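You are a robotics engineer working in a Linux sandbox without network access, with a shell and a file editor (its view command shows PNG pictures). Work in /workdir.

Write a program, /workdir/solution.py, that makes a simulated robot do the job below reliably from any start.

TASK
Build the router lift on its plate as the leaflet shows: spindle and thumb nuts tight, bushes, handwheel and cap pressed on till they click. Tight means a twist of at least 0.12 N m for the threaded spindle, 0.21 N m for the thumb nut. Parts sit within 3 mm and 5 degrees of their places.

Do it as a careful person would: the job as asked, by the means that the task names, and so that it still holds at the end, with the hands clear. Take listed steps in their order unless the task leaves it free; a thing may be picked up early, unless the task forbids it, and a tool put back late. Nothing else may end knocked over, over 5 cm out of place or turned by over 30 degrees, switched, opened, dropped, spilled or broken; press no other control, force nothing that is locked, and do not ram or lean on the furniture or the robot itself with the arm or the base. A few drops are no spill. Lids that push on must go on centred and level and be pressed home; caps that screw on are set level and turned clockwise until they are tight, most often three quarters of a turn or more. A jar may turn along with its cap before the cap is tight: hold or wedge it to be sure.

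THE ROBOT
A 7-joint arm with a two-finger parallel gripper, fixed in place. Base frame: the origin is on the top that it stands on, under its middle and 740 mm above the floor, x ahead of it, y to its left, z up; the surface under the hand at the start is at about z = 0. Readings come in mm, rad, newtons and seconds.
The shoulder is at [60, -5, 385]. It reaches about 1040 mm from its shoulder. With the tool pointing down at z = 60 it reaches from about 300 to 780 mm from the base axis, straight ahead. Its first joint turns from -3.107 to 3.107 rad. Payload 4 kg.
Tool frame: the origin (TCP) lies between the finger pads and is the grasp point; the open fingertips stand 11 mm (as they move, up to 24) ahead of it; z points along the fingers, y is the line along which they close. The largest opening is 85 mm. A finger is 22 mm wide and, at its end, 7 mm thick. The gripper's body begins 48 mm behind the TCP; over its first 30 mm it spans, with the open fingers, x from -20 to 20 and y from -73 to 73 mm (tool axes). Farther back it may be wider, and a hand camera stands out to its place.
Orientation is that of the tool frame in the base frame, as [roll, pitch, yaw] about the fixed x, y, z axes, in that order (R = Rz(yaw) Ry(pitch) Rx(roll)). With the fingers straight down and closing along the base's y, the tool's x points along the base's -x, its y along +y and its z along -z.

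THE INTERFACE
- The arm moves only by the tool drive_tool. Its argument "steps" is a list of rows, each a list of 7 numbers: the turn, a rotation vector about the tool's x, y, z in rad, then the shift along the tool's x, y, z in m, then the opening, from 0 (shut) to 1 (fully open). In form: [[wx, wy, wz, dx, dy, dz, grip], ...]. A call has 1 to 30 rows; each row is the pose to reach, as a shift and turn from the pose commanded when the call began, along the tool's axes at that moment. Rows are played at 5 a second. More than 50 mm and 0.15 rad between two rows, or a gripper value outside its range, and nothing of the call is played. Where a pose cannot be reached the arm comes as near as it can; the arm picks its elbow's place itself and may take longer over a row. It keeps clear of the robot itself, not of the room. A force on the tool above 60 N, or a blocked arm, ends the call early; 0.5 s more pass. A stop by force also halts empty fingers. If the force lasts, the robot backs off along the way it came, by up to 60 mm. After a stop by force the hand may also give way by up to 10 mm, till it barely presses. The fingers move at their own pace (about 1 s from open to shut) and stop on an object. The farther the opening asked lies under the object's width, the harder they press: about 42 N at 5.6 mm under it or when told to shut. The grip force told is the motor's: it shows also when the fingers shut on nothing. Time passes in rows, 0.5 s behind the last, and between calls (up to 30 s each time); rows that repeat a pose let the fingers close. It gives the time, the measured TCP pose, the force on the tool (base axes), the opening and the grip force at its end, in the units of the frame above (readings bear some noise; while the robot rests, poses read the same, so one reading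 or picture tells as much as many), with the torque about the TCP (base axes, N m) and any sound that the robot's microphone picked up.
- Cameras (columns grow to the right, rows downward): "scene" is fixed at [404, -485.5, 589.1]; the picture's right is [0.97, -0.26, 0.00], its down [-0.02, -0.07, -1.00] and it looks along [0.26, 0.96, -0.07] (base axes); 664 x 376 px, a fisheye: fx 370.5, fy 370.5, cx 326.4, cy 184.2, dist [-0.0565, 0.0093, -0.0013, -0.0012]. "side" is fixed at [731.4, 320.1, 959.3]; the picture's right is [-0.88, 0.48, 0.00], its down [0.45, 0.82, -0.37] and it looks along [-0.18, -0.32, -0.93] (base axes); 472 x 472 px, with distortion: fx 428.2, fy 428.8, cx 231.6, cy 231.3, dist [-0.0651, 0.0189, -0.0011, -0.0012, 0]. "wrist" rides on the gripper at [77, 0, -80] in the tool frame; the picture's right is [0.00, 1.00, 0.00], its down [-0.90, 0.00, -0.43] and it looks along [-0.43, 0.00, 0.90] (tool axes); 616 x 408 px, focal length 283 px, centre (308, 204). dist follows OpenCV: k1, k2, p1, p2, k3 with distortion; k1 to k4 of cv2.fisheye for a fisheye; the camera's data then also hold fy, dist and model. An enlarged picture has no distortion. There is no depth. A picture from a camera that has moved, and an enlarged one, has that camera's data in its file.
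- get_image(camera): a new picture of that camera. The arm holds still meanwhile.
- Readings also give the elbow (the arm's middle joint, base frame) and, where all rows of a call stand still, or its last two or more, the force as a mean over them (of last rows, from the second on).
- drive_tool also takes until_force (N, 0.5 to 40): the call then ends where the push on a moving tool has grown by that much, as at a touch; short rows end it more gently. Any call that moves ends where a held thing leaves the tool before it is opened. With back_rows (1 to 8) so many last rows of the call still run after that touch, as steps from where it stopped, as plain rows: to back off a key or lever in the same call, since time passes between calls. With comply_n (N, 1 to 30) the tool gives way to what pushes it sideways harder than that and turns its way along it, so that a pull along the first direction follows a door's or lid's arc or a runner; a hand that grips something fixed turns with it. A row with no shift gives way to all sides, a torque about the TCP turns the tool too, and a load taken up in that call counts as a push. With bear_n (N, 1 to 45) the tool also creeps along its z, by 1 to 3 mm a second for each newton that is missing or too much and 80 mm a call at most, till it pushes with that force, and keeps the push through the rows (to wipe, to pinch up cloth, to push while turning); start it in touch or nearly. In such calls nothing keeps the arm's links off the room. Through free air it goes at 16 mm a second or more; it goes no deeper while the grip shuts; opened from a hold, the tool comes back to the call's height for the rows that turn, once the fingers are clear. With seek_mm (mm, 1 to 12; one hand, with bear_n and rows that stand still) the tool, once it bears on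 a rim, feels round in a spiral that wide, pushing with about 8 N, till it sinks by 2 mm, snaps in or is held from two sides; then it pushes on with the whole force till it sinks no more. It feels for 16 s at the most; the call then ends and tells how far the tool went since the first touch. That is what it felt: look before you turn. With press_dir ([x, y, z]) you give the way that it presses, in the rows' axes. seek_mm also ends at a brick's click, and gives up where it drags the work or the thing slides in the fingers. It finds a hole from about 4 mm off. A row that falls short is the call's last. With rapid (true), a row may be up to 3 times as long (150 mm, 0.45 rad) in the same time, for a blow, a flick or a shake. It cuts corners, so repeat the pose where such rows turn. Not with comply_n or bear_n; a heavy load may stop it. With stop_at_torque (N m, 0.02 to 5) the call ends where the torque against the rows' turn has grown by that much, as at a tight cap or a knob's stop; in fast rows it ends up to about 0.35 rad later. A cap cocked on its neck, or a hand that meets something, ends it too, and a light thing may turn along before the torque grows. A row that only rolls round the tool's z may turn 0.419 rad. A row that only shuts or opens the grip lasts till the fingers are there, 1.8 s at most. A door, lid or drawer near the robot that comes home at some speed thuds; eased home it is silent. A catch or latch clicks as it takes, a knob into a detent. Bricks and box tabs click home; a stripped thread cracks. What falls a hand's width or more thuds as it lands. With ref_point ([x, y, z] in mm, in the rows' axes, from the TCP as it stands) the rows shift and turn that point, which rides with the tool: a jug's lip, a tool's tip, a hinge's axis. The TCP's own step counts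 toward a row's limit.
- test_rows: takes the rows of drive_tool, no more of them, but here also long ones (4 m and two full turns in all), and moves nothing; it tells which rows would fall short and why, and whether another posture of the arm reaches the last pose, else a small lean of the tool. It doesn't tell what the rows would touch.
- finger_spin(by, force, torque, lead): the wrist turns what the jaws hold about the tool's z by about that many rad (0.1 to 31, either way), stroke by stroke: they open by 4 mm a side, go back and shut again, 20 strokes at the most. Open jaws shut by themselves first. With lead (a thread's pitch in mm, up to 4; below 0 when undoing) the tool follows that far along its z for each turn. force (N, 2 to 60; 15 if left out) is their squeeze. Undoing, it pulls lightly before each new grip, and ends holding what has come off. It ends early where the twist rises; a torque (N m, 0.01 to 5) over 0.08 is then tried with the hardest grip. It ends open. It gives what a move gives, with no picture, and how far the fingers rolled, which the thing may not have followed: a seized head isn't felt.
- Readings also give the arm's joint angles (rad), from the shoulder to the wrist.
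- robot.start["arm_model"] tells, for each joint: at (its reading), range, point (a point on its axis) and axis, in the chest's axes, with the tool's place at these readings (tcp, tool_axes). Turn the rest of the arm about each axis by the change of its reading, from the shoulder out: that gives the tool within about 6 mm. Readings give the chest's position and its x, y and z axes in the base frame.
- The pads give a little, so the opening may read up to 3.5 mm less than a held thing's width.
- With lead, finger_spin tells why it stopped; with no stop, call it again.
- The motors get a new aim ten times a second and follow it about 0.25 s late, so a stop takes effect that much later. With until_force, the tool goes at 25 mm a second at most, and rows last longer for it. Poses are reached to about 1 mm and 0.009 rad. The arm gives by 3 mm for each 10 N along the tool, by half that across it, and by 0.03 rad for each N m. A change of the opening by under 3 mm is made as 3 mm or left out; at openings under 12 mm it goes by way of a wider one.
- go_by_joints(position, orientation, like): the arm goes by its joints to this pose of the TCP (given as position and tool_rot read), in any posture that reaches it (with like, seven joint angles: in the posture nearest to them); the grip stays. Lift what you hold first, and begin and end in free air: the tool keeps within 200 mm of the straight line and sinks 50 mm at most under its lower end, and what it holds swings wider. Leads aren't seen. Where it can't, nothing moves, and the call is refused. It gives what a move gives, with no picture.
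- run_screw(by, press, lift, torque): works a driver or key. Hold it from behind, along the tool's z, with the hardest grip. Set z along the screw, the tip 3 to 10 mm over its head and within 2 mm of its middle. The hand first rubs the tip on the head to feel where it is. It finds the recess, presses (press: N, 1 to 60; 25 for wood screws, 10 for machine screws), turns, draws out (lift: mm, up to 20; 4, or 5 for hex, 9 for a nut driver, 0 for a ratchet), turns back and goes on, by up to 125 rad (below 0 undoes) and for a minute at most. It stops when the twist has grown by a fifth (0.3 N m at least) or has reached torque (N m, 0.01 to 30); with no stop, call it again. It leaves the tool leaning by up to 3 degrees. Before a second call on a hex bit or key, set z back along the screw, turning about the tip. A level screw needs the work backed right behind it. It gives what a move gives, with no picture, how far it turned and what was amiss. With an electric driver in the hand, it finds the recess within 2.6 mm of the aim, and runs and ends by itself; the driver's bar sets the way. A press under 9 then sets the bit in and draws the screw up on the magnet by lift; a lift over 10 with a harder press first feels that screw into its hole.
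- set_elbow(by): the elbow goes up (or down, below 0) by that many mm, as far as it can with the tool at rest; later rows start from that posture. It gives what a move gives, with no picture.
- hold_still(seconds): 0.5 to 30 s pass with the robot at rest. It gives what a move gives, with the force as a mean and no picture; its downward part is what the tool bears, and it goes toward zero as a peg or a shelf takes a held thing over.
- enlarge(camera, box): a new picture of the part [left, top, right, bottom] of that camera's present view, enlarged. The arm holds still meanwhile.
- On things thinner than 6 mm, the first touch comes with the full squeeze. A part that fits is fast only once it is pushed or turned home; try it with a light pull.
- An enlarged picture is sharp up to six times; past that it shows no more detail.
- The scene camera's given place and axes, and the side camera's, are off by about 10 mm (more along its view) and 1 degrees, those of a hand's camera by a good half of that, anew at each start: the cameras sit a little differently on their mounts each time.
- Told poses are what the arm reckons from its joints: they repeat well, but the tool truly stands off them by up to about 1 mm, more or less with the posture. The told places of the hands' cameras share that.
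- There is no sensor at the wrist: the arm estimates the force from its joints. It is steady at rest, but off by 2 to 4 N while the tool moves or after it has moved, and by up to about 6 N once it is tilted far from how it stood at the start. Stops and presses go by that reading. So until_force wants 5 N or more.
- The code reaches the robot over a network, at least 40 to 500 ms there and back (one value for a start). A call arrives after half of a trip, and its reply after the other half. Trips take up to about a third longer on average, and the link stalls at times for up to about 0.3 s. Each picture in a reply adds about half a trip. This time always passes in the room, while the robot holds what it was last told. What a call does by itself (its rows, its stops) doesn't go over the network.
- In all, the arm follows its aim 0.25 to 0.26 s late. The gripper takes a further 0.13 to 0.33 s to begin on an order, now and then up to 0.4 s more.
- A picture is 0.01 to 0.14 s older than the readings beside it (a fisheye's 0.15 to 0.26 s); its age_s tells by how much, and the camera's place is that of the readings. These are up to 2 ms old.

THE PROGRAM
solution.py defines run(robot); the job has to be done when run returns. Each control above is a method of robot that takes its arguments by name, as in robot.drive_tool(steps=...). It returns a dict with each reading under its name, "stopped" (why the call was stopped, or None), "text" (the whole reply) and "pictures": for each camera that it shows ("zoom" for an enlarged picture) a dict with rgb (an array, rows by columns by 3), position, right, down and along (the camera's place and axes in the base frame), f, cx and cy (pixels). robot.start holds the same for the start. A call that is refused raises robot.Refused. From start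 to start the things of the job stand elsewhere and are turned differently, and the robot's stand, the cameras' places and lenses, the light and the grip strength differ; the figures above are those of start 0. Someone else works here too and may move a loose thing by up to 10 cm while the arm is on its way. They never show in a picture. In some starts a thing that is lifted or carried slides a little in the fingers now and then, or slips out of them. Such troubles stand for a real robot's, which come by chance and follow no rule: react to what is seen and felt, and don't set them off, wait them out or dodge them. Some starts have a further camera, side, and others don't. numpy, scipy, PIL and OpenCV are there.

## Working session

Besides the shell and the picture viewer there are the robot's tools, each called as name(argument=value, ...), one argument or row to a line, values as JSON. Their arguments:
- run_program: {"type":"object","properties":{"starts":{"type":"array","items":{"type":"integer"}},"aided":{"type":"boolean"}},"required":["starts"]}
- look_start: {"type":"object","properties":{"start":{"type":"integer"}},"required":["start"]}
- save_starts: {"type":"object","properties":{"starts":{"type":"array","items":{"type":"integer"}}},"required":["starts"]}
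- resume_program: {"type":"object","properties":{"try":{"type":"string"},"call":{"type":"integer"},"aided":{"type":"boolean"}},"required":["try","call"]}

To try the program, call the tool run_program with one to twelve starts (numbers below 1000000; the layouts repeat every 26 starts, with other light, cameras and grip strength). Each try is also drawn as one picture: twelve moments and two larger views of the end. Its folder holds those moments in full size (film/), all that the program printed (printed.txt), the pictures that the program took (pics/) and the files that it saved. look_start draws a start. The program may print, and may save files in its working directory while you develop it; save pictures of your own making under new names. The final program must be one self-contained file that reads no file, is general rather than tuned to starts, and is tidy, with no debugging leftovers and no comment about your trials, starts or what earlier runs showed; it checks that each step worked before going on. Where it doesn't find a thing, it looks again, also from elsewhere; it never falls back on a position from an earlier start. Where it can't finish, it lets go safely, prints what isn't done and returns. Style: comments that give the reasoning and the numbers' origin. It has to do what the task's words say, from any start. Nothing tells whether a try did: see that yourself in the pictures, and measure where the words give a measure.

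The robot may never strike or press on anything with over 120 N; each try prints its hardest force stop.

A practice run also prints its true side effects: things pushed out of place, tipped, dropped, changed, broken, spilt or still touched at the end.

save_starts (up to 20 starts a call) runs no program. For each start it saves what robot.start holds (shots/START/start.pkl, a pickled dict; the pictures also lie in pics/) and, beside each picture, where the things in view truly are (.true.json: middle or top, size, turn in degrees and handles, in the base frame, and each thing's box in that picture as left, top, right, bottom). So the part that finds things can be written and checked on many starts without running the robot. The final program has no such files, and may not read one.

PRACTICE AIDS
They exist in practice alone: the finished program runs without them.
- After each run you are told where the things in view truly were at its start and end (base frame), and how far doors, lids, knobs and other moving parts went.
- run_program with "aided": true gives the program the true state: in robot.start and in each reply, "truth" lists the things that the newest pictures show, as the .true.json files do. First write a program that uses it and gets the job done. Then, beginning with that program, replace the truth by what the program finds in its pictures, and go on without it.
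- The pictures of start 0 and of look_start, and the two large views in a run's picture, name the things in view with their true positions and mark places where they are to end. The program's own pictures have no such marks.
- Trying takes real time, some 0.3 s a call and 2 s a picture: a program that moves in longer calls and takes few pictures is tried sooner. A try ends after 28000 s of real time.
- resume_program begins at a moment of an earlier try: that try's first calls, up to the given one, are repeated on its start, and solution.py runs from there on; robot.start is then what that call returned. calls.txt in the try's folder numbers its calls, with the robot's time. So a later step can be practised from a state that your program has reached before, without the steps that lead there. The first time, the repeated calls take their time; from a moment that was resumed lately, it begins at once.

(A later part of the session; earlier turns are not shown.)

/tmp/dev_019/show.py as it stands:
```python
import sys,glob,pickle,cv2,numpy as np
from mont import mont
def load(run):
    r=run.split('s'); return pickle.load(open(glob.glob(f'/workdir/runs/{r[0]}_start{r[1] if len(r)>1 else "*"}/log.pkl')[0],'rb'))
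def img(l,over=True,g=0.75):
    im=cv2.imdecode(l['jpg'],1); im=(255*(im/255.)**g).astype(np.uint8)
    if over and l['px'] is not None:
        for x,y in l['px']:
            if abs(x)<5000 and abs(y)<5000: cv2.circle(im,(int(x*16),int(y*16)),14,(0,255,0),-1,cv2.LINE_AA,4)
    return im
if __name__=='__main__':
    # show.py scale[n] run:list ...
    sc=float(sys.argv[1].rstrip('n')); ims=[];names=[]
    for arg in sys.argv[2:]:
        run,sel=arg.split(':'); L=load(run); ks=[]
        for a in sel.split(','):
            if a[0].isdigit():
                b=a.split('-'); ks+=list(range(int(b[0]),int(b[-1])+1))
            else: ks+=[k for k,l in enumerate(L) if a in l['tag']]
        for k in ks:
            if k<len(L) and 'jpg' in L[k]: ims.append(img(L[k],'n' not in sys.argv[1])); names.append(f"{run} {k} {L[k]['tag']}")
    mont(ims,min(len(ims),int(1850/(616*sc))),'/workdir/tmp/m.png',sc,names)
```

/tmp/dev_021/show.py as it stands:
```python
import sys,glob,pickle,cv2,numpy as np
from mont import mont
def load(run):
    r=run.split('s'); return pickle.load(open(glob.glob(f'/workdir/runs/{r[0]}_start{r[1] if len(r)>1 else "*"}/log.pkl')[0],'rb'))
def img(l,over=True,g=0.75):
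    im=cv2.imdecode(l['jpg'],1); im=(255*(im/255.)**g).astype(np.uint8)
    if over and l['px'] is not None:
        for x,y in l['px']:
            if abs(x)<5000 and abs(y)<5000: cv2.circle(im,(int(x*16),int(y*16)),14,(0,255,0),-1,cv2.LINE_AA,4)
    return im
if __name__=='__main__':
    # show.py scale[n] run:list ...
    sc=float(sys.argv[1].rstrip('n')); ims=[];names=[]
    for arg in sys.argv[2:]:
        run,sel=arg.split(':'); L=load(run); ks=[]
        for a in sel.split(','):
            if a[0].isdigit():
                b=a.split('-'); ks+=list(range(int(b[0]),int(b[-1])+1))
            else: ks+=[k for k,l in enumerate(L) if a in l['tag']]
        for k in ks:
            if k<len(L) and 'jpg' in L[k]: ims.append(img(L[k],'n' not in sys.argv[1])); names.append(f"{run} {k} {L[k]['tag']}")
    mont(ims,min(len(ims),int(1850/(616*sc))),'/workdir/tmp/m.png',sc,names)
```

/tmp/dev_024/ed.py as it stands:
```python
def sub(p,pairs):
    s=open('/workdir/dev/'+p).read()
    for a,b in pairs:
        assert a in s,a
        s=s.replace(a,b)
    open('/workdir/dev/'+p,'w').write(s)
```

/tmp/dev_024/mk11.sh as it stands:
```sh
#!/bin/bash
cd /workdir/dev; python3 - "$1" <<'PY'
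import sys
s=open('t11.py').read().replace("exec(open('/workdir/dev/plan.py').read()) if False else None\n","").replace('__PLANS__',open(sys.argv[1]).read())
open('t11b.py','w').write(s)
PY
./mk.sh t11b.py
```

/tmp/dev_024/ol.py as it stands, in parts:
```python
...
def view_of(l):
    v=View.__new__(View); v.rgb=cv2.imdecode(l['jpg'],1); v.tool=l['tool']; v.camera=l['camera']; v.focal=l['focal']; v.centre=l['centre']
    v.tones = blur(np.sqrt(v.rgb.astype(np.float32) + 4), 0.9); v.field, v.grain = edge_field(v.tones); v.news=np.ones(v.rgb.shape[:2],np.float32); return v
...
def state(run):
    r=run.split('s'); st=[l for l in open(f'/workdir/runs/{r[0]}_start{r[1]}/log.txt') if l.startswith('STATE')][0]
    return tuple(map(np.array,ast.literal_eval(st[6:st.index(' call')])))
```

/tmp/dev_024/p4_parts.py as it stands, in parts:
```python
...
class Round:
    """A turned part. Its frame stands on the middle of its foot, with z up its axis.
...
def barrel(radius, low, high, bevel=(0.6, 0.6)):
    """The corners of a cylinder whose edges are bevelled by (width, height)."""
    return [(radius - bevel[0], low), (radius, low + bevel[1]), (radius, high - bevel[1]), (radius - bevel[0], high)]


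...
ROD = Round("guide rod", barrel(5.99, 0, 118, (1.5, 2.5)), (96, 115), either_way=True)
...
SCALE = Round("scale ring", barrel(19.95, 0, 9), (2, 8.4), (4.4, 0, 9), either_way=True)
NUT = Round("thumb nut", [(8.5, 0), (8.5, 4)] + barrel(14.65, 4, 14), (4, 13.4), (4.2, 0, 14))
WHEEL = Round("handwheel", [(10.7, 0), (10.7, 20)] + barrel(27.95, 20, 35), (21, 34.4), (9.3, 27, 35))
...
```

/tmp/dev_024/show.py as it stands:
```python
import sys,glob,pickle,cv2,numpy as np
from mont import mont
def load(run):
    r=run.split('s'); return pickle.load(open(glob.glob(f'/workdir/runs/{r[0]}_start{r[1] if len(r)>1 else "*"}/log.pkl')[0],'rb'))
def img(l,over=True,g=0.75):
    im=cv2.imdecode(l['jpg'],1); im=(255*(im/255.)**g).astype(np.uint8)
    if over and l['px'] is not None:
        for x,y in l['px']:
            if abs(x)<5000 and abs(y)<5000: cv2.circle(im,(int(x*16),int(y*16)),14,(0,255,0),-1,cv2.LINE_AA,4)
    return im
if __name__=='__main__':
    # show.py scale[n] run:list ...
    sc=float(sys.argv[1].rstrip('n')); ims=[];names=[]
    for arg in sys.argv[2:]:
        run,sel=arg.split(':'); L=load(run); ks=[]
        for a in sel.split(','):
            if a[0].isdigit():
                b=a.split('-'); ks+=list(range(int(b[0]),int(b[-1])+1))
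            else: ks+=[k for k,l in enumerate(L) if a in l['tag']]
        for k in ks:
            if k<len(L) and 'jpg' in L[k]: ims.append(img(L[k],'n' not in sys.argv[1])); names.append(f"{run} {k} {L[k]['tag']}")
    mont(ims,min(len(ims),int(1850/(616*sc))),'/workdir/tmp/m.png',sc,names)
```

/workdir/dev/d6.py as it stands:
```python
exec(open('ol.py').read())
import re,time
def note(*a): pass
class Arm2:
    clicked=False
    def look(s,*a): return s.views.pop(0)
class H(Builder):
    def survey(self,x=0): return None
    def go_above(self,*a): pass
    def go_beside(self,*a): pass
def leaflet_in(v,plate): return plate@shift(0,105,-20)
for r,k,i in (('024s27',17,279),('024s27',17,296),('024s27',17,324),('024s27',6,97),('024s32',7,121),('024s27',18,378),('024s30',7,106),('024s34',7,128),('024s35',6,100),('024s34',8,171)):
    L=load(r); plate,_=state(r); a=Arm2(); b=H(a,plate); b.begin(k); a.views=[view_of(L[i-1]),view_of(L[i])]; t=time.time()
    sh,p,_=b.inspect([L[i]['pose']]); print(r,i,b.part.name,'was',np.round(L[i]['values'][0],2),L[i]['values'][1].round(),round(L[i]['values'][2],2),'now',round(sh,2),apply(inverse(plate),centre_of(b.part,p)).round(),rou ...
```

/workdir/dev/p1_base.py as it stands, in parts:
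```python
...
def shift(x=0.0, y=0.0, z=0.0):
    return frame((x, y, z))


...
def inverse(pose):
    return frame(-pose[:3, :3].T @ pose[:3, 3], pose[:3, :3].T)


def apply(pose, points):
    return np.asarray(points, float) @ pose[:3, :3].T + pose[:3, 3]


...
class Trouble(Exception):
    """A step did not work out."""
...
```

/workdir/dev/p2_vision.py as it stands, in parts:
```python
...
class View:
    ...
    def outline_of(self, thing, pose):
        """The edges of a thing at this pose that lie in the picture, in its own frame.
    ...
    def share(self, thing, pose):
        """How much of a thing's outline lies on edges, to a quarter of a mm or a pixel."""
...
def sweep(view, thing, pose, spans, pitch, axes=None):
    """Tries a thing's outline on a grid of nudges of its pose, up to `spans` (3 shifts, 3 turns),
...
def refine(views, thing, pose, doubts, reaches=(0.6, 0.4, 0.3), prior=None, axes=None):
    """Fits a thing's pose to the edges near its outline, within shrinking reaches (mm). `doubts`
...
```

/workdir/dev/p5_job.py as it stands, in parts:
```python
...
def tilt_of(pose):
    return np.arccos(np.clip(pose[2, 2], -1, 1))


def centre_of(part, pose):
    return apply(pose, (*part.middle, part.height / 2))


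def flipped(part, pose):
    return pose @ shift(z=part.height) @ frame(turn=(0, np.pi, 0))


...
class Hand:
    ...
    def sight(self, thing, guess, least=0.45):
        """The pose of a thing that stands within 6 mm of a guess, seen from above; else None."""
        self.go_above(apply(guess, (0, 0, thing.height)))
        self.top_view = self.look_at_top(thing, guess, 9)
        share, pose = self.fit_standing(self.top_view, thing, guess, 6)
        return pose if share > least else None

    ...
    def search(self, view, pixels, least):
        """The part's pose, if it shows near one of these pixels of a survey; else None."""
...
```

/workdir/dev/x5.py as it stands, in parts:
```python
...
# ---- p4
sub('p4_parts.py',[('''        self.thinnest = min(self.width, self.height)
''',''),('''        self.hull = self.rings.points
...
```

```bash
cd /workdir/dev && sed -n 431,860p p5_job.py
```

```text
            axes = shift(*centre_of(part, pose))
            pose = sweep(beside, part, pose, (0, 0, 25, 0.15, 0.15, 0), 0.8, axes)
            pose = refine([above, beside], part, pose, doubts, (1.5, 1, 0.6, 0.4, 0.3), axes=axes)
            shares = np.array([view.share(part, pose) for view in (above, beside)])
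            # Of two attitudes that match alike, the one that explains more edges is right.
            sizes = [np.sqrt(len(view.outline_of(part, pose).points)) for view in (above, beside)]
            fits.append(((shares - 0.2) @ sizes, shares.sum(), pose))
        _, shares, pose = max(fits, key=first)
        note("above", above, part, pose, [fit[1] for fit in fits])
        note("beside", beside, part, pose, shares, apply(inverse(self.plate), centre_of(part, pose)), tilt_of(pose))
        return shares, pose, above

    def settled(self, pose):
        """A pose that was seen, mended by what is known: things stand square, and on a floor."""
        part = self.part
        if part.either_way and pose[2, 2] < 0:
            pose = flipped(part, pose)
        if slant(pose) < 0.06 and part.height < 40:
            axes = shift(*centre_of(part, pose))
            pose = axes @ frame(turn=np.cross(pose[:3, 2], UP * np.sign(pose[2, 2]))) @ inverse(axes) @ pose
        floors = self.relief(pose[:3, 3]).floors(apply(pose, part.hull))
        above = lowest(part, pose) - floors
        off = above[0] if above[0] < 0 else min(above, key=abs)
        return shift(z=-off) @ pose if off < 2 and (off > -2 or above[0] < 0) else pose

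    def grasps(self, pose, relief):
        """Ways to take the part as it lies."""
        part, centre, in_kit = self.part, centre_of(self.part, pose), self.in_kit(pose)
        # The fingers close level and across its axis.
        if part.is_bar or slant(pose) > 0.12:
            yaws = (heading(pose) if part.is_bar else np.arctan2(pose[1, 2], pose[0, 2])) + np.array([0, np.pi])
        else:
            yaws = outward(centre) + np.arange(-10, 11) * 0.25
        for yaw in yaws:
            usable = (lean for lean in leans(part.lean) if self.comes_down_on(tool_down(centre + 10 * UP, yaw, lean), part))
            for lean in islice(usable, 1) if in_kit or part.is_bar else leans(part.lean, 0.158):
                tool = tool_down((0, 0, 0), yaw, lean)
                standing = upright_lean(inverse(tool) @ pose)
                tilt, next_lean = setting_down(standing)
                # The tips must stay above its floor both now and when it is set down again.
                next_up = tool[:3, :3] @ tool_down((0, 0, 0), yaw, next_lean)[2, :3]
                floors = [(next_up, (apply(pose, part.hull) @ next_up).min() + 0.7) if tilt else band_floor(part, pose)]
                tool = grasp(part, pose, tool, floors + [(UP, lowest(part, pose) + 0.7)] * (not in_kit))
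                rounds = 0 if goes_in(part, standing) else 1 + abs(tilt) / (np.pi / 2)
                failed = any(abs(tool - other)[:3, 3].max() < 8 and abs(tool - other)[:3, :3].max() < 0.3
                             for other in self.failed)
                # Weighed against mm of room: turning the hand, leaning it, further rounds of setting
                # the part down, a tumble as it is set down, and a grasp that has failed before.
                cost = (abs(wrap(yaw - outward(centre))) + 5 * min(abs(standing - part.lean), 1) + 6 * rounds
                        + 20 * abs(wrap(standing + tilt - next_lean)) + 15 * failed)
                for spare in (14, 7):
                    room = relief.room(arm_balls(tool, part.width + spare))
                    yield Grasp(min(room, spare / 1.4) - cost, room, tool, part.width + spare, pose)

    def in_kit(self, pose):
        return np.linalg.norm(pose[:3, 3] - self.kit[:3, 3]) < 5 and slant(pose) < 0.1

    def come_down(self, ready, opening):
        """Travels to a pose in a place that is less well known, and feels the way down to it."""
        self.travel(self.above(ready), opening)
        if self.arm.feel(ready, 5, 12):
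            raise Trouble("something is in the hand's way")

    def drag(self, pose, relief, grasps):
        """Where the fingers can't get round the part, their shut tips bear on its top and draw it
        the shortest way to where they can."""
        arm, part, top = self.arm, self.part, top_of(self.part, pose)
        body = as_balls(apply(pose, part.hull) + 2 * UP)
        hands = [(one.tool, arm_balls(one.tool, one.opening)[::2]) for one in grasps[::2]]
        sides, presses = np.arange(16) * np.pi / 8, []
        spots = [top] + [top + 0.6 * part.radius * level(side) for side in sides[::2] if slant(pose) < 0.3]
        for spot, yaw, lean in product(spots, sides, (0, 0.3, 0.6, 0.9, -0.3)):
            tool = tool_down((0, 0, 0), yaw, lean)
            tool = shift(*spot - apply(tool, (-np.sign(lean) * PAD_HALF, 0, fingertip(0)))) @ tool
            if self.comes_down_on(tool):
                presses.append((np.linalg.norm(spot - top) / 3 + 5 * abs(lean), tool, arm_balls(tool, 0)))
        presses = sorted(presses, key=lambda press: press[0] - min(relief.room(press[2]), 8))[:30]
        for length, side in product(np.arange(15, 200, 15), sides):
            path = np.arange(0, length + 1, 5)[:, None] * level(side)
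            if (min(relief.room(body, way) for way in path) < min(relief.room(body), 0) - 0.7
                    or not any(relief.room(hand, path[-1]) > 6 and self.comes_down_on(shift(*0.7 * path[-1]) @ tool, part)
                               for tool, hand in hands)):
                continue
            for _, tool, hand in presses:
                if reachable(shift(*path[-1]) @ tool) and min(relief.room(hand, way) for way in path) > 1:
                    self.come_down(shift(z=10) @ tool, 0)
                    touched = arm.feel(shift(z=-8) @ tool, 1.5, 8)
                    note("drag", None, None, None, touched, arm.pose[2, 3] - tool[2, 3], length, wrap(side - self.along), lean_of(tool), arm.reply["ft_force"])
                    if touched:
                        with suppress(Trouble):      # leaving the part may be told as a loss of it
                            arm.bear(shift(*path[-1]) @ arm.aim)
                    note("dragged", None, None, None, (arm.pose - tool)[:3, 3], arm.reply["ft_force"])
                    self.where = shift(*(arm.pose - tool)[:2, 3]) @ pose
                    arm.move(shift(z=15) @ arm.aim, step=5)
                    return
        raise Trouble("the hand can't get at it")

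    def pick(self, pose):
        """Takes the part and lifts it off its peg. Tells whether it did, or could only make room."""
        arm, part, relief = self.arm, self.part, self.relief(pose[:3, 3])
        options = list(self.grasps(pose, relief))
        if part.either_way and slant(pose) > 1.2:
            options += self.grasps(flipped(part, pose), relief)
        if not options:
            raise Trouble("it lies out of reach")
        # Two grasps that failed show that there is less room than the map tells.
        free = [one for one in options if self.in_kit(pose)
                or one.room > 1 + 2 * len(self.failed) and self.comes_down_on(one.tool, part)]
        note("grasps", None, None, None, len(options), len(free), max(one.room for one in options))
        if not free:
            self.failed = []
            self.drag(pose, relief, options)
            return False
        _, room, grip, opening, pose = max(free, key=first)
        self.failed.append(grip)
        depth = top_of(part, pose)[2] - tips_height(grip, part.width)
        note("plan", None, None, None, room, opening - part.width, wrap(heading(grip) - self.along), lean_of(grip), depth)
        ready = shift(z=depth + 20) @ grip
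        if self.in_kit(pose):
            self.travel(ready, opening)
        else:
            self.come_down(ready, opening)
        # A last look: it may have been moved meanwhile. The flanks of lying steel show but faintly.
        share, seen = self.fit_standing(self.look_at_top(part, pose, 6), part, pose, 3, [self.top_view])
        if share < (0.1 if is_long(part) and slant(pose) > 0.5 else 0.25):
            raise Trouble("it is no longer where it was seen")
        grip = (seen @ inverse(pose) if part.is_bar else shift(*(seen - pose)[:3, 3])) @ grip
        arm.move(shift(z=depth + 4) @ grip)
        if arm.feel(grip, 3):
            # The height of a part that lies askew is less sure, so there the touch tells the floor.
            note("met", None, None, None, arm.pose[2, 3] - grip[2, 3], arm.reply["ft_force"])
            if arm.pose[2, 3] > grip[2, 3] + (2 if slant(pose) < 0.12 else min(depth - 3, 6)):
                raise Trouble("the fingers met something")
            arm.move(shift(z=fingertip(part.width) - fingertip(arm.opening) + 0.5) @ arm.aim)
        # Off its peg, which keeps it round, the full squeeze would close the rubber's hole by 4 mm.
        arm.set_opening(part.width - 1.8 if part is BUFFER and not self.in_kit(pose) else 0)
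        note("gripped", None, None, None, arm.width, arm.reply["gripper_force"], lean_of(grip), depth, heading(grip) - self.along)
        if arm.width < part.width / 2:
            raise Trouble("the fingers shut on nothing")
        self.failed = []
        # The pads square it and bring it to their middle.
        hold = inverse(arm.pose) @ seen
        middle = apply(hold, (*part.middle, np.mean(part.band)))
        across = hold[:3, 1] * np.sign(hold[1, 1]) if part.is_bar else (0, 1, 0) - hold[:3, 2] * hold[1, 2]
        self.hold = frame(middle * (1, 0, 1), np.cross(across, (0, 1, 0))) @ shift(*-middle) @ hold
        self.taken_at = arm.aim
        arm.dropped = arm.clicked = self.tight = False
        arm.move(shift(z=32) @ arm.aim, step=8)
        return True

    def foot(self):
        return (self.arm.pose @ self.hold)[2, 3] - self.board

    def release(self):
        self.where = self.kit if self.arm.dropped else self.arm.pose @ self.hold
        self.hold = None
        self.arm.set_opening(self.part.width + 10)

    def lower_and_release(self, goal):
        """Sets the held part down, at a pose of the tool or where it touches first."""
        self.travel(shift(z=30) @ goal)
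        self.arm.feel(shift(z=-4) @ goal, 1.5, 5)
        self.release()
        self.arm.move(shift(z=30) @ self.arm.aim, step=8)

    def set_aside(self):
        """Sets the held part on the spare spot, as near to upright as the tool may lean. The arm
        then reaches in from the plate's +x side, and a lying part's top points there."""
        tilt, lean = setting_down(upright_lean(self.hold))
        backwards = lean > 0.3 or lean > -0.3 and tilt > 0
        goal = tool_down((0, 0, 0), self.along + np.pi * backwards, lean)
        pose = goal @ self.hold
        foot = np.r_[centre_of(self.part, pose)[:2], lowest(self.part, pose)]
        self.lower_and_release(shift(*(self.on_plate(*SPARE)[:3, 3] - foot)) @ goal)

    def let_go(self):
        """After trouble: puts a part that is still held back where it was, and opens."""
        arm = self.arm
        if self.hold is not None and not arm.dropped and arm.width > self.part.width / 2:
            with suppress(Trouble):
                self.lower_and_release(self.taken_at)
        if self.hold is not None:
            self.release()
        arm.set_opening(max(arm.opening, self.part.width + 10))


# ---------------------------------------------------------------- building


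class Builder(Hand):
    """Puts the parts in their places and makes them fast."""

    def tool_for(self, target):
        """The tool's pose that stands the held part on a target."""
        if self.part.is_bar:
            poses = [target @ spin(turn) @ inverse(self.hold) for turn in (0, np.pi)[:1 + self.part.either_way]]
            return min(poses, key=lambda pose: abs(wrap(heading(pose) - outward(pose[:, 3]))))
        tilt = tool_down((0, 0, 0), self.entry_yaw, upright_lean(self.hold))
        return shift(*(target[:3, 3] - apply(tilt, self.hold[:3, 3]))) @ tilt

    def work_yaw(self):
        """Towards the ends of the row the hand turns outwards by 45 degrees, which keeps it off
        both the row and the router's hole."""
        return self.front + np.sign(self.step.x) * np.pi / 4

    def plan_entry(self):
        """Finds the yaw for putting the held part in, if there is one: a hand that leans may have
        to turn from the usual one, to reach the place and to keep off the lift."""
        part, rest = self.part, self.on_plate(self.step.x, 0, self.step.rest)
        relief = self.relief(rest[:3, 3])
        for turn in sorted(np.arange(-6, 7) * 0.25, key=abs):
            self.entry_yaw = self.work_yaw() + turn
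            tool = self.tool_for(rest)
            if part.is_bar or self.comes_down_on(tool, part) and relief.room(arm_balls(tool, part.width + 10)) > 2:
                return True
        return False

    def line_up(self, mouth, trust):
        """Holds the part over and behind the mouth, where the camera sees both: how the part sits
        in the fingers, as it may have slid, and where the mouth is, which is returned."""
        arm, part, guide = self.arm, self.part, self.step.guide
        back = 0 if part.is_bar else part.radius + guide.mouth_radius + 3
        self.travel(self.tool_for(shift(*(20 * UP - back * level(self.entry_yaw))) @ mouth))
        views = [arm.look(apply(arm.pose @ self.hold, part.hull), 9)]
        guess = views[0].tool @ self.hold
        axes = frame(apply(guess, (*part.middle, np.mean(part.band))), views[0].tool[:3, :3])
        doubts = (3, 0.7, 3, 0.02 if part.is_bar else 0.01, 0.1, 0.02 if part.is_bar else 0)
        # Bare steel shows faint edges, so a slide is believed only if it fits better by `trust`.
        pose = refine(views, part, guess, np.multiply(doubts, (0.3, 1, 0.3, 1, 0.1, 1)), (1, 0.6, 0.4, 0.3), guess, axes)
        fits = [(views[0].share(part, pose) + trust, pose)]
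        for spans, pitch in (((4, 1, 4, 0, 0.04, 0), 0.5), ((10, 1, 10, 0, 0.25, 0), 1.0)):
            pose = sweep(views[0], part, guess, spans, pitch, axes)
            pose = refine(views, part, pose, doubts, (1.5, 1, 0.6, 0.4, 0.3), guess, axes)
            fits.append((views[0].share(part, pose), pose))
        _, pose = max(fits, key=first)
        note("held " + part.name, views[0], part, pose, [fit[0] for fit in fits], (inverse(axes) @ pose @ inverse(guess) @ axes)[:3, 3], turn_of(inverse(axes) @ pose @ inverse(guess) @ axes), arm.width)
        if views[0].share(part, pose) < 0.33:
            raise Trouble("it doesn't show in the fingers")
        if not part.is_bar:
            rim = circle(guide.mouth_radius, 0).points
            views.append(arm.look(np.vstack([apply(mouth, rim), pose[:3, 3]]), 9))
            pose = refine(views, part, pose, np.multiply(doubts, (0.3, 1, 0.3, 1, 0.2, 1)), (0.4, 0.3), axes=axes)
            share, seen = self.fit_standing(views[1], guide, mouth @ shift(z=-guide.height), 5)
            if share > 0.4:
                mouth = shift(*(seen - mouth)[:2, 3]) @ mouth
        self.hold = inverse(views[0].tool) @ pose
        return mouth

    def is_down(self):
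        """Whether the held part has got to its rest, or the fingertips to where they would then be."""
        tips = tips_height(self.arm.pose, self.part.width) - self.board
        return min(self.foot(), tips - self.part.deepest) < self.step.rest + min(3, 0.6 * (self.step.mouth - self.step.rest))

    def insert(self):
        """Brings the held part in at the mouth and down to its rest."""
        arm, step = self.arm, self.step
        mouth = self.on_plate(step.x, 0, step.mouth)
        for trust in (0.1, 0.03, 0):
            mouth = self.line_up(mouth, trust)
            arm.move(self.tool_for(shift(z=20) @ mouth), self.tool_for(shift(z=4) @ shift(*np.r_[INJECT(self), 0]) @ mouth), step=15)
            # Slowly through the mouth, then faster.
            touched = arm.feel(shift(z=-min(11, step.mouth + 6 - step.rest)) @ arm.aim, 1.3)
            note("entry", None, None, None, touched, self.foot(), (arm.pose @ self.hold)[:2, 3] - mouth[:2, 3], arm.reply["ft_force"])
            for _ in range(3):
                if not touched:
                    touched = arm.feel(shift(z=step.rest - 1.5 - self.foot()) @ arm.aim, 3, 10)
                    note("down", None, None, None, touched, self.foot(), arm.reply["ft_force"])
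                if self.is_down():
                    return mouth
                stuck = self.foot()
                arm.seek()
                note("seek", None, None, None, stuck, self.foot(), (arm.pose @ self.hold)[:2, 3] - mouth[:2, 3], arm.reply["ft_force"])
                touched = self.is_down()
                if not touched and self.foot() > stuck - 0.7:
                    break
        raise Trouble("it finds no way in")

    def press(self, axis):
        """Presses the part home with the fingertips, till it clicks. Push fits take up to 30 N."""
        arm, opening = self.arm, self.step.press
        top = np.r_[axis[:2], self.place[2, 3] + self.part.height + fingertip(opening)]
        ready = tool_down(top + 10 * UP, self.work_yaw())
        self.hand_over(shift(z=12) @ ready)
        arm.opening = opening
        for force in (30, 40, 40):
            arm.move(ready, step=10)
            arm.feel(shift(z=-10 - 0.5 * force) @ ready, 1.2, force)
            note("press", None, None, None, arm.pose[2, 3] - top[2], arm.reply["ft_force"], arm.clicked, arm.width, arm.reply["gripper_force"])
            with suppress(Trouble):      # leaving the part may be told as a loss of it
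                arm.move(ready, step=5)
            if arm.clicked:
                # A finger that brushed a rod on the way up would draw it out.
                note("pressed", None, None, None, arm.width, arm.reply["gripper_force"])
                arm.set_opening(self.part.width + 10)
                return
        raise Trouble("it doesn't click")

    def hand_over(self, goal):
        """Takes the open hand to a pose over the part: directly, if it has just let go of it."""
        arm = self.arm
        if np.linalg.norm((arm.aim - goal)[:3, 3]) < 70:
            arm.move(at_height(arm.aim, goal[2, 3] + 5), goal, step=12)
        else:
            self.travel(goal, self.part.width + 10)

    def start_thread(self, mouth):
        """Turns a part that is held off the tool's axis a quarter turn about its own, so that its
        thread holds it while the hand grips anew."""
        arm, pitch = self.arm, self.step.thread.pitch
        axis, start = shift(*mouth[:3, 3]), shift(z=-1) @ arm.aim
        arm.play([axis @ shift(z=-pitch * turn / (2 * np.pi)) @ spin(-turn) @ inverse(axis) @ start
                  for turn in np.arange(0, 1.6, 0.1)])

    def screw(self, pose):
        """Turns the part, which stands at this pose, clockwise till it is tight."""
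        arm, part, (pitch, least) = self.arm, self.part, self.step.thread
        if self.hold is None:
            grip = grasp(part, pose, tool_down((0, 0, 0), self.work_yaw()), [band_floor(part, pose)])
            self.hand_over(shift(z=part.band[1] - part.band[0] + 8) @ grip)
            if arm.feel(grip, 3) and arm.pose[2, 3] > grip[2, 3] + 2:
                raise Trouble("the fingers met something")
        self.hold, self.where = None, pose
        for _ in range(6):
            reply = arm.call("finger_spin", by=31, force=40, torque=1.4 * least, lead=pitch)
            arm.opening = arm.width
            note("spun", None, None, None, reply["stopped"], arm.pose[2, 3], reply["fingers rolled"])
            reached = re.search(r"about ([\d.]+) N m", reply["stopped"] or "")
            if "torque asked for" in (reply["stopped"] or "") or reached and float(reached[1]) > 1.2 * least:
                self.tight = True
                return
        raise Trouble("it doesn't get tight")

    def is_seated(self):
        """Looks from the side, where its height shows, and if need be from two more."""
        part, place = self.part, self.place
        for turn in (0, 0.8, -0.8):
            self.go_beside(centre_of(part, place), self.front + turn)
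            view = self.look_at_top(part, place, 10)
            pose = sweep(view, part, place, (1, 1, 6, 0, 0, 0), 0.4)
            pose = refine([view], part, pose, (0.5, 0.5, 4, 0, 0, 0.02 if part.is_bar else 0), prior=place)
            off = (inverse(place) @ pose)[:3, 3]
            note("seated " + part.name, view, part, pose, view.share(part, pose), off)
            if view.share(part, pose) > 0.35 and abs(off[2]) < 2.4:
                return True
        return False

    def straighten_rod(self, x):
        """The rods have play in their bosses, and tightening the spindle leans them. Shutting the
        fingers on a rod's top at its true place stands it up, so that the bridge finds it."""
        place = self.on_plate(x, 0, 10)
        for _ in range(3):
            rod = self.sight(ROD, place)
            if rod is None or np.linalg.norm((rod - place)[:2, 3]) < 1.1:
                return
            yaw = np.arctan2(*(rod - place)[1::-1, 3]) + np.pi / 2
            yaw = min(yaw, yaw + np.pi, key=lambda angle: abs(wrap(angle - self.front)))
            grip = tool_down(apply(place, (0, 0, ROD.height - 8 + fingertip(ROD.width))), yaw)
            self.travel(shift(z=16) @ grip, 30)
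            self.arm.feel(grip, 3)
            self.arm.set_opening(0)
            self.arm.set_opening(30)

    def ready_for_bridge(self):
        """The bridge goes over both studs with 0.6 mm to spare, and the plate has play in its
        fixture: takes the plate's pose anew from the studs, and stands the rods up."""
        studs = [self.sight(STUD, self.on_plate(x)) for x in (-STUD_X, STUD_X)]
        if all(stud is not None for stud in studs):
            left, right = (stud[:3, 3] for stud in studs)
            note("studs", None, None, None, (left + right) / 2 - self.plate[:3, 3], np.arctan2(*(right - left)[1::-1]) - self.along)
            self.plate = frame((*((left + right) / 2)[:2], self.board), (0, 0, np.arctan2(*(right - left)[1::-1])))
        self.straighten_rod(-ROD_X)
        self.straighten_rod(ROD_X)

    def attempt(self, pose):
        """One go with the part that lies at this pose. Tells whether it is now in its place and
        fast, or has only been brought to where it can be taken better."""
        step, part = self.step, self.part
        off = top_of(part, pose) - top_of(part, self.place)
        is_on = np.linalg.norm(off[:2]) < 2.5 and tilt_of(pose) < 0.05 and off[2] < step.rest - step.seat + 2.5
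        if not is_on or not (step.press is not None or step.thread) and off[2] > 2:
            if not self.pick(pose):
                return False
            lean = upright_lean(self.hold)
            if not (goes_in(part, lean) and self.plan_entry()):
                self.set_aside()
                return False
            mouth = self.insert()
            pose = at_height(mouth, self.board + self.foot())
            askew = slant(self.arm.aim) > 0.03 or np.linalg.norm((self.arm.aim - mouth)[:2, 3]) > 1.2
            if step.thread and askew and abs(lean) < 0.35:
                self.start_thread(mouth)
            if not step.thread or askew:
                self.release()
            if step.thread and abs(lean) >= 0.35:
                return False
        if step.thread and not self.tight:
            self.screw(pose)
        if step.press is not None and not self.arm.clicked:
            self.press(pose[:3, 3])
        self.where = self.place
        if not self.is_seated():
            raise Trouble("it doesn't sit in its place")
        return True

    def install(self, number):
        """Does one step. Whatever goes amiss, the part is looked for anew and the step taken up
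        from how it lies; standing up a fallen part takes up to five of these rounds."""
        self.begin(number)
        trouble, setbacks = "it doesn't get to its place", 0
        for count in range(16):
            try:
                if self.part is BRIDGE and (count == 0 or "way in" in trouble):
                    self.ready_for_bridge()
                pose = next((pose for pose in self.sightings(setbacks) if pose is not None), None)
                if pose is None:
                    trouble = "it is nowhere to be seen"
                    break
                self.where = pose
                if self.attempt(pose):
                    return
                setbacks = 0
            except Trouble as reason:
                say("TROUBLE", reason)
                trouble, setbacks = str(reason), setbacks + 1
                self.let_go()
        raise Trouble(trouble)
```

```bash
cd /workdir/dev && cat ol.py && cat > d7.py <<'E'
exec(open('ol.py').read())
import re,time
for r,i in (('024s27',279),('024s27',324),('024s27',296)):
    L=load(r); plate,_=state(r); above,beside=view_of(L[i-1]),view_of(L[i]); part=NUT; p0=L[i]['pose']
    doubts=(4,4,15,.15,.15,.15)
    for name,pose in (('as',p0),('flip',flipped(part,p0)),('flip+5',shift(z=5)@flipped(part,p0)),('flip+10',shift(z=10)@flipped(part,p0))):
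        axes = shift(*centre_of(part, pose))
        pose = sweep(above, part, pose, (8, 8, 0, 0, 0, 0), 0.6, axes)
        pose = refine([above], part, pose, doubts, (1.5, 1, 0.6), axes=axes)
        a=apply(inverse(plate),centre_of(part,pose)).round(1)
        axes = shift(*centre_of(part, pose))
        pose = sweep(beside, part, pose, (0, 0, 25, 0.15, 0.15, 0), 0.8, axes)
        pose = refine([above, beside], part, pose, doubts, (1.5, 1, 0.6, 0.4, 0.3), axes=axes)
        shares = np.array([view.share(part, pose) for view in (above, beside)])
        sizes = np.array([np.sqrt(len(view.outline_of(part, pose).points)) for view in (above, beside)])
        print(r,i,name,a,apply(inverse(plate),centre_of(part,pose)).round(1),round(tilt_of(pose),2),shares.round(2),sizes.round(1),round((shares-.2)@sizes,2))
E
python3 d7.py; python3 show.py 1 024s27:278-279,323-324 >/dev/null
```

```text
# offline helpers: load the program's parts
import glob,sys
for f in sorted(glob.glob('/workdir/dev/p[0-9]_*.py')): exec(open(f).read())
exec(open('/workdir/dev/dbg.py').read())
from show import load,img
from mont import mont
def view_of(l):
    v=View.__new__(View); v.rgb=cv2.imdecode(l['jpg'],1); v.tool=l['tool']; v.camera=l['camera']; v.focal=l['focal']; v.centre=l['centre']
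    v.tones = blur(np.sqrt(v.rgb.astype(np.float32) + 4), 0.9); v.field, v.grain = edge_field(v.tones); v.news=np.ones(v.rgb.shape[:2],np.float32); return v
def over(l,v,thing,pose,g=0.6):
    l=dict(l); l['px']=v.project(apply(pose,v.outline_of(thing,pose).points)); return img(l,g=g)
PARTS={p.name:p for p in (BEARING,ROD,BUFFER,BUSH,SPINDLE,TUBE,COLLAR,WASHER,SCALE,NUT,WHEEL,CAP,CARRIAGE,BRIDGE,CUP,BOSS,STUD)}
def old_pose(l,part):
    # pose from an old log's outline: the first 48 points are a ring on the top face
    P=l['outline'][0][:48]; c=P.mean(0); n=np.cross(P[0]-c,P[12]-c); n/=np.linalg.norm(n); x=(P[0]-c); x/=np.linalg.norm(x)
    h=14 if part is CAP else part.height
    return frame(c-n*h,np.c_[x,np.cross(n,x),n])
import ast
def state(run):
    r=run.split('s'); st=[l for l in open(f'/workdir/runs/{r[0]}_start{r[1]}/log.txt') if l.startswith('STATE')][0]
    return tuple(map(np.array,ast.literal_eval(st[6:st.index(' call')])))
024s27 279 as [149.6  53.2   2.2] [149.6  53.2   2. ] 0.01 [0.72 0.52] [13.3 13.7] 11.38
024s27 279 flip [149.6  53.2  -2.8] [149.6  53.2   6.8] 3.12 [0.57 0.47] [14.6 15.6] 9.59
024s27 279 flip+5 [149.6  53.2  -2.7] [149.6  53.2   6.7] 3.12 [0.59 0.48] [14.6 15.6] 10.1
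024s27 279 flip+10 [149.6  53.2  -2.2] [149.6  53.2   6.7] 3.12 [0.6  0.48] [14.6 15.6] 10.24
024s27 324 as [   7.9 -215.7    1.9] [   7.8 -215.8    2.2] 0.02 [0.74 0.5 ] [13.2 13.8] 11.32
024s27 324 flip [   7.9 -215.7    1.1] [   8.  -215.9    6.9] 3.11 [0.57 0.47] [14.5 15.6] 9.62
024s27 324 flip+5 [   7.9 -215.7    1.7] [   8.  -215.9    6.9] 3.12 [0.57 0.48] [14.5 15.6] 9.75
024s27 324 flip+10 [   7.9 -215.7    2.5] [   8.  -215.9    6.8] 3.11 [0.56 0.47] [14.5 15.6] 9.53
024s27 296 as [105.3  -0.  132.7] [105.4   0.  133.8] 0.01 [0.8  0.56] [13.3 13.7] 13.04
024s27 296 flip [105.4   0.2 135.2] [105.5   0.1 138.1] 3.1 [0.67 0.58] [14.5 15.5] 12.56
024s27 296 flip+5 [105.4   0.2 135.2] [105.5   0.1 138.1] 3.1 [0.69 0.59] [14.5 15.5] 13.16
024s27 296 flip+10 [105.4   0.  136.5] [105.5   0.  138.2] 3.1 [0.69 0.54] [14.5 15.5] 12.36
```

View /workdir/tmp/m.png

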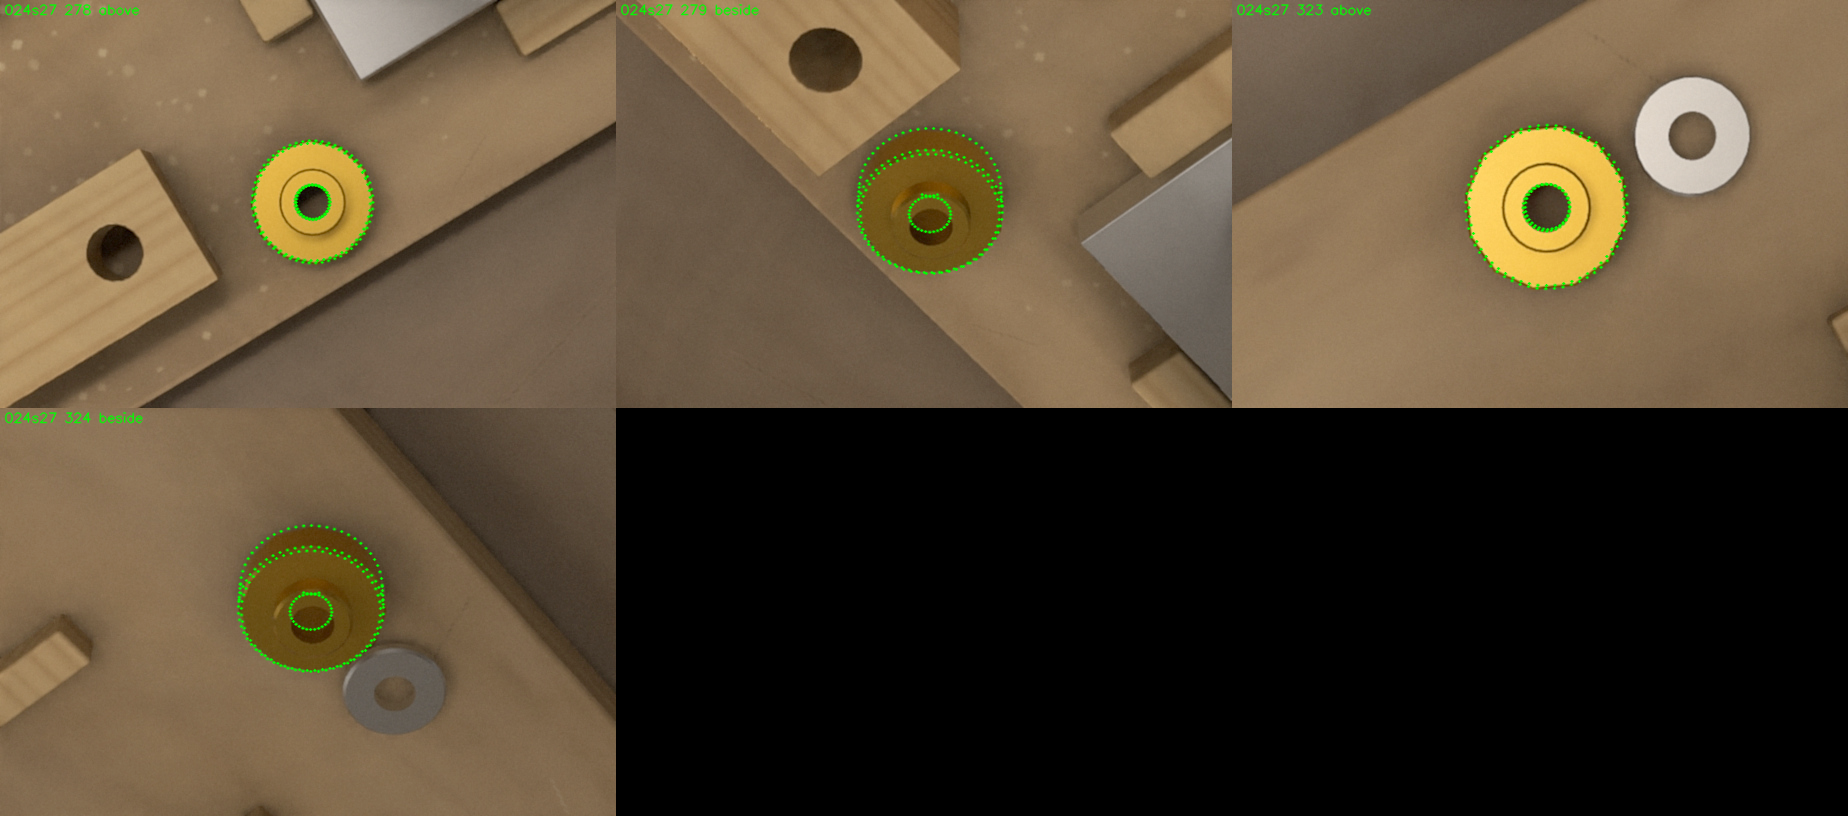

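```bash
cd /workdir/dev && cat > d8.py <<'E'
exec(open('ol.py').read())
for R in (7.5,7.75,7.97,8.25,8.5):
  part=Round("thumb nut", barrel(R, 0, 4)[:2]+[(R,4)] + barrel(14.65, 4, 14), (4, 13.4), (4.2, 0, 14))
  for r,i in (('024s27',279),('024s27',324),('024s27',296)):
    L=load(r); plate,_=state(r); above,beside=view_of(L[i-1]),view_of(L[i]); p0=L[i]['pose']
    doubts=(4,4,15,.15,.15,.15); out=[]
    for name,pose in (('as',p0),('flip',flipped(part,p0))):
        axes = shift(*centre_of(part, pose))
        pose = sweep(above, part, pose, (8, 8, 0, 0, 0, 0), 0.6, axes)
        pose = refine([above], part, pose, doubts, (1.5, 1, 0.6), axes=axes)
        axes = shift(*centre_of(part, pose))
        pose = sweep(beside, part, pose, (0, 0, 25, 0.15, 0.15, 0), 0.8, axes)
        pose = refine([above, beside], part, pose, doubts, (1.5, 1, 0.6, 0.4, 0.3), axes=axes)
        shares = np.array([view.share(part, pose) for view in (above, beside)])
        sizes = np.array([np.sqrt(len(view.outline_of(part, pose).points)) for view in (above, beside)])
        out+=[name,apply(inverse(plate),centre_of(part,pose)).round(1)[2],shares.round(2),round((shares-.2)@sizes,2)]
    print(R,i,*out)
E
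python3 d8.py
```

```text
7.5 279 as 2.0 [0.72 0.52] 11.38 flip 6.0 [0.69 0.51] 12.77
7.5 324 as 2.2 [0.74 0.5 ] 11.32 flip 6.4 [0.69 0.49] 12.51
7.5 296 as 133.8 [0.8  0.56] 13.04 flip 137.8 [0.76 0.54] 14.29
7.75 279 as 2.0 [0.72 0.52] 11.38 flip 6.3 [0.68 0.53] 13.03
7.75 324 as 2.2 [0.74 0.5 ] 11.32 flip 6.5 [0.67 0.55] 13.11
7.75 296 as 133.8 [0.8  0.56] 13.04 flip 138.2 [0.78 0.61] 15.67
7.97 279 as 2.0 [0.72 0.52] 11.38 flip 6.6 [0.83 0.54] 15.47
7.97 324 as 2.2 [0.74 0.5 ] 11.32 flip 6.7 [0.81 0.41] 13.05
7.97 296 as 133.8 [0.8  0.56] 13.04 flip 138.3 [0.86 0.66] 17.86
8.25 279 as 2.0 [0.72 0.52] 11.38 flip 6.7 [0.72 0.56] 14.14
8.25 324 as 2.2 [0.74 0.5 ] 11.32 flip 7.0 [0.7  0.52] 13.05
8.25 296 as 133.8 [0.8  0.56] 13.04 flip 138.2 [0.78 0.65] 16.4
8.5 279 as 2.0 [0.72 0.52] 11.38 flip 6.6 [0.65 0.46] 11.56
8.5 324 as 2.2 [0.74 0.5 ] 11.32 flip 7.0 [0.63 0.5 ] 11.65
8.5 296 as 133.8 [0.8  0.56] 13.04 flip 137.8 [0.75 0.57] 14.7
```

```bash
cd /workdir/dev && python3 - <<'E'
from ed import sub
sub('p4_parts.py',[('[(8.5, 0), (8.5, 4)] + barrel(14.65, 4, 14)','barrel(7.97, 0, 4)[:2] + [(7.97, 4)] + barrel(14.65, 4, 14)')])
E
python3 d6.py; grep -h "beside" /workdir/runs/02[2-4]_start*/log.txt | awk '{print $NF}' | sort -n | uniq -c | tail -30; cat ed.py lg.sh
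```

```text
024s27 279 thumb nut was 1.31 [149.  54.   2.] 0.01 now 1.39 [150.  53.   7.] 3.13 1
024s27 296 thumb nut was 1.46 [105.   1. 134.] 0.01 now 1.57 [106.   0. 138.] 3.11 1
024s27 324 thumb nut was 1.24 [   8. -215.    2.] 0.01 now 1.3 [   8. -216.    7.] 3.12 1
024s27 97 bush was 1.65 [-231. -121.   15.] 3.14 now 1.65 [-231. -121.   15.] 3.14 1
024s32 121 bush was 1.85 [-224. -130.   14.] 0.0 now 1.83 [-224. -130.   14.] 0.0 2
024s27 378 handwheel was 1.39 [ 156. -101.   19.] 0.87 now 1.41 [ 156. -102.   19.] 0.87 2
024s30 106 bush was 1.56 [-331. -161.   11.] 1.44 now 1.54 [-331. -161.   11.] 1.44 1
024s34 128 bush was 1.21 [-315. -175.   20.] 0.62 now 1.22 [-315. -175.   20.] 0.63 1
024s35 100 bush was 1.51 [-186. -204.   14.] 0.01 now 1.52 [-186. -204.   14.] 0.0 1
024s34 171 threaded spindle was 0.67 [  -1. -212.    1.] 1.55 now 0.6 [  -0. -213.    3.] 1.58 4
      1 1.59
      2 1.591
      1 1.592
      1 1.595
      1 1.598
      1 1.6
      1 1.605
      1 1.607
      1 1.614
      1 1.631
      2 1.64
      1 1.642
      1 1.652
      1 1.662
      1 1.695
      1 1.7
      1 1.709
      1 1.724
      1 1.729
      1 1.738
      1 1.746
      2 1.751
      1 1.823
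      1 1.925
      1 2.621
      1 2.636
      1 2.697
      1 2.746
      1 3.114
      1 3.141
def sub(p,pairs):
    s=open('/workdir/dev/'+p).read()
    for a,b in pairs:
        assert a in s,a
        s=s.replace(a,b)
    open('/workdir/dev/'+p,'w').write(s)
#!/bin/bash
# lg.sh 019_start4 from count : compact log
grep -v "calib\|^STATE\|so far" /workdir/runs/$1/log.txt | sed 's/\[[-0-9., ]*\]$/&/; s/; the commanded pose is now the measured one//; s/  */ /g' | awk -v a="$2" 'f||index($0,a){f=1;print}' | head -${3:-40} | cut -c1-${4:-150}
```

```bash
cd /workdir/runs; for d in 02[0-4]_start*; do echo -n "$d: "; awk '/STEP 11/{f=1} /STEP 12/{f=0} f&&/sight guide rod/{printf "%s ", $6}' $d/log.txt; echo; done; ls | tail -12
```

```text
020_start0: 
020_start1: 
020_start10: 0.906 1.0 1.0 1.0 
020_start2: 
020_start3: 
020_start4: 
020_start5: 
020_start6: 
020_start8: 0.922 1.0 1.0 
020_start9: 1.0 1.0 0.938 1.0 
021_start26: 
021_start27: 1.0 1.0 0.953 1.0 
021_start28: 0.875 1.0 1.0 
021_start29: 0.938 1.0 1.0 
021_start30: 0.938 1.0 1.0 1.0 
021_start31: 0.938 1.0 1.0 
021_start32: 
021_start34: 
021_start35: 1.0 1.0 1.0 
021_start36: 
022_start0: 
023_start0: 
024_start26: 
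024_start27: 0.906 1.0 1.0 1.0 
024_start28: 1.0 1.0 1.0 
024_start29: 1.0 1.0 0.953 1.0 
024_start30: 1.0 1.0 0.969 
024_start31: 
024_start32: 1.0 1.0 1.0 1.0 
024_start34: 
024_start35: 0.938 1.0 1.0 
024_start36: 1.0 1.0 0.469 
022_start0
023_start0
024_start26
024_start27
024_start28
024_start29
024_start30
024_start31
024_start32
024_start34
024_start35
024_start36awk: fatal: cannot open file `022_start0/log.txt' for reading: No such file or directory
awk: fatal: cannot open file `023_start0/log.txt' for reading: No such file or directory
```

```bash
cd /workdir/dev && python3 - <<'E'
from ed import sub
sub('p5_job.py',[('''            rod = self.sight(ROD, place)
            if rod is None or np.linalg.norm((rod - place)[:2, 3]) < 1.1:
                return
''','''            rod = self.sight(ROD, place, 0.65)      # an empty bush alone matches by 0.5
            if rod is None:
                raise Trouble("a guide rod has come out")
            if np.linalg.norm((rod - place)[:2, 3]) < 1.1:
                return
'''),
('''(count == 0 or "way in" in trouble)''','''(count == 0 or re.search("no way in|guide rod", trouble))''')])
E
echo '{}' > pl0.txt; ./mk11.sh pl0.txt; rm -rf /tmp/dev_025; cp -r /workdir/dev /tmp/dev_025
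```

```text
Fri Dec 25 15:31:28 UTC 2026
```

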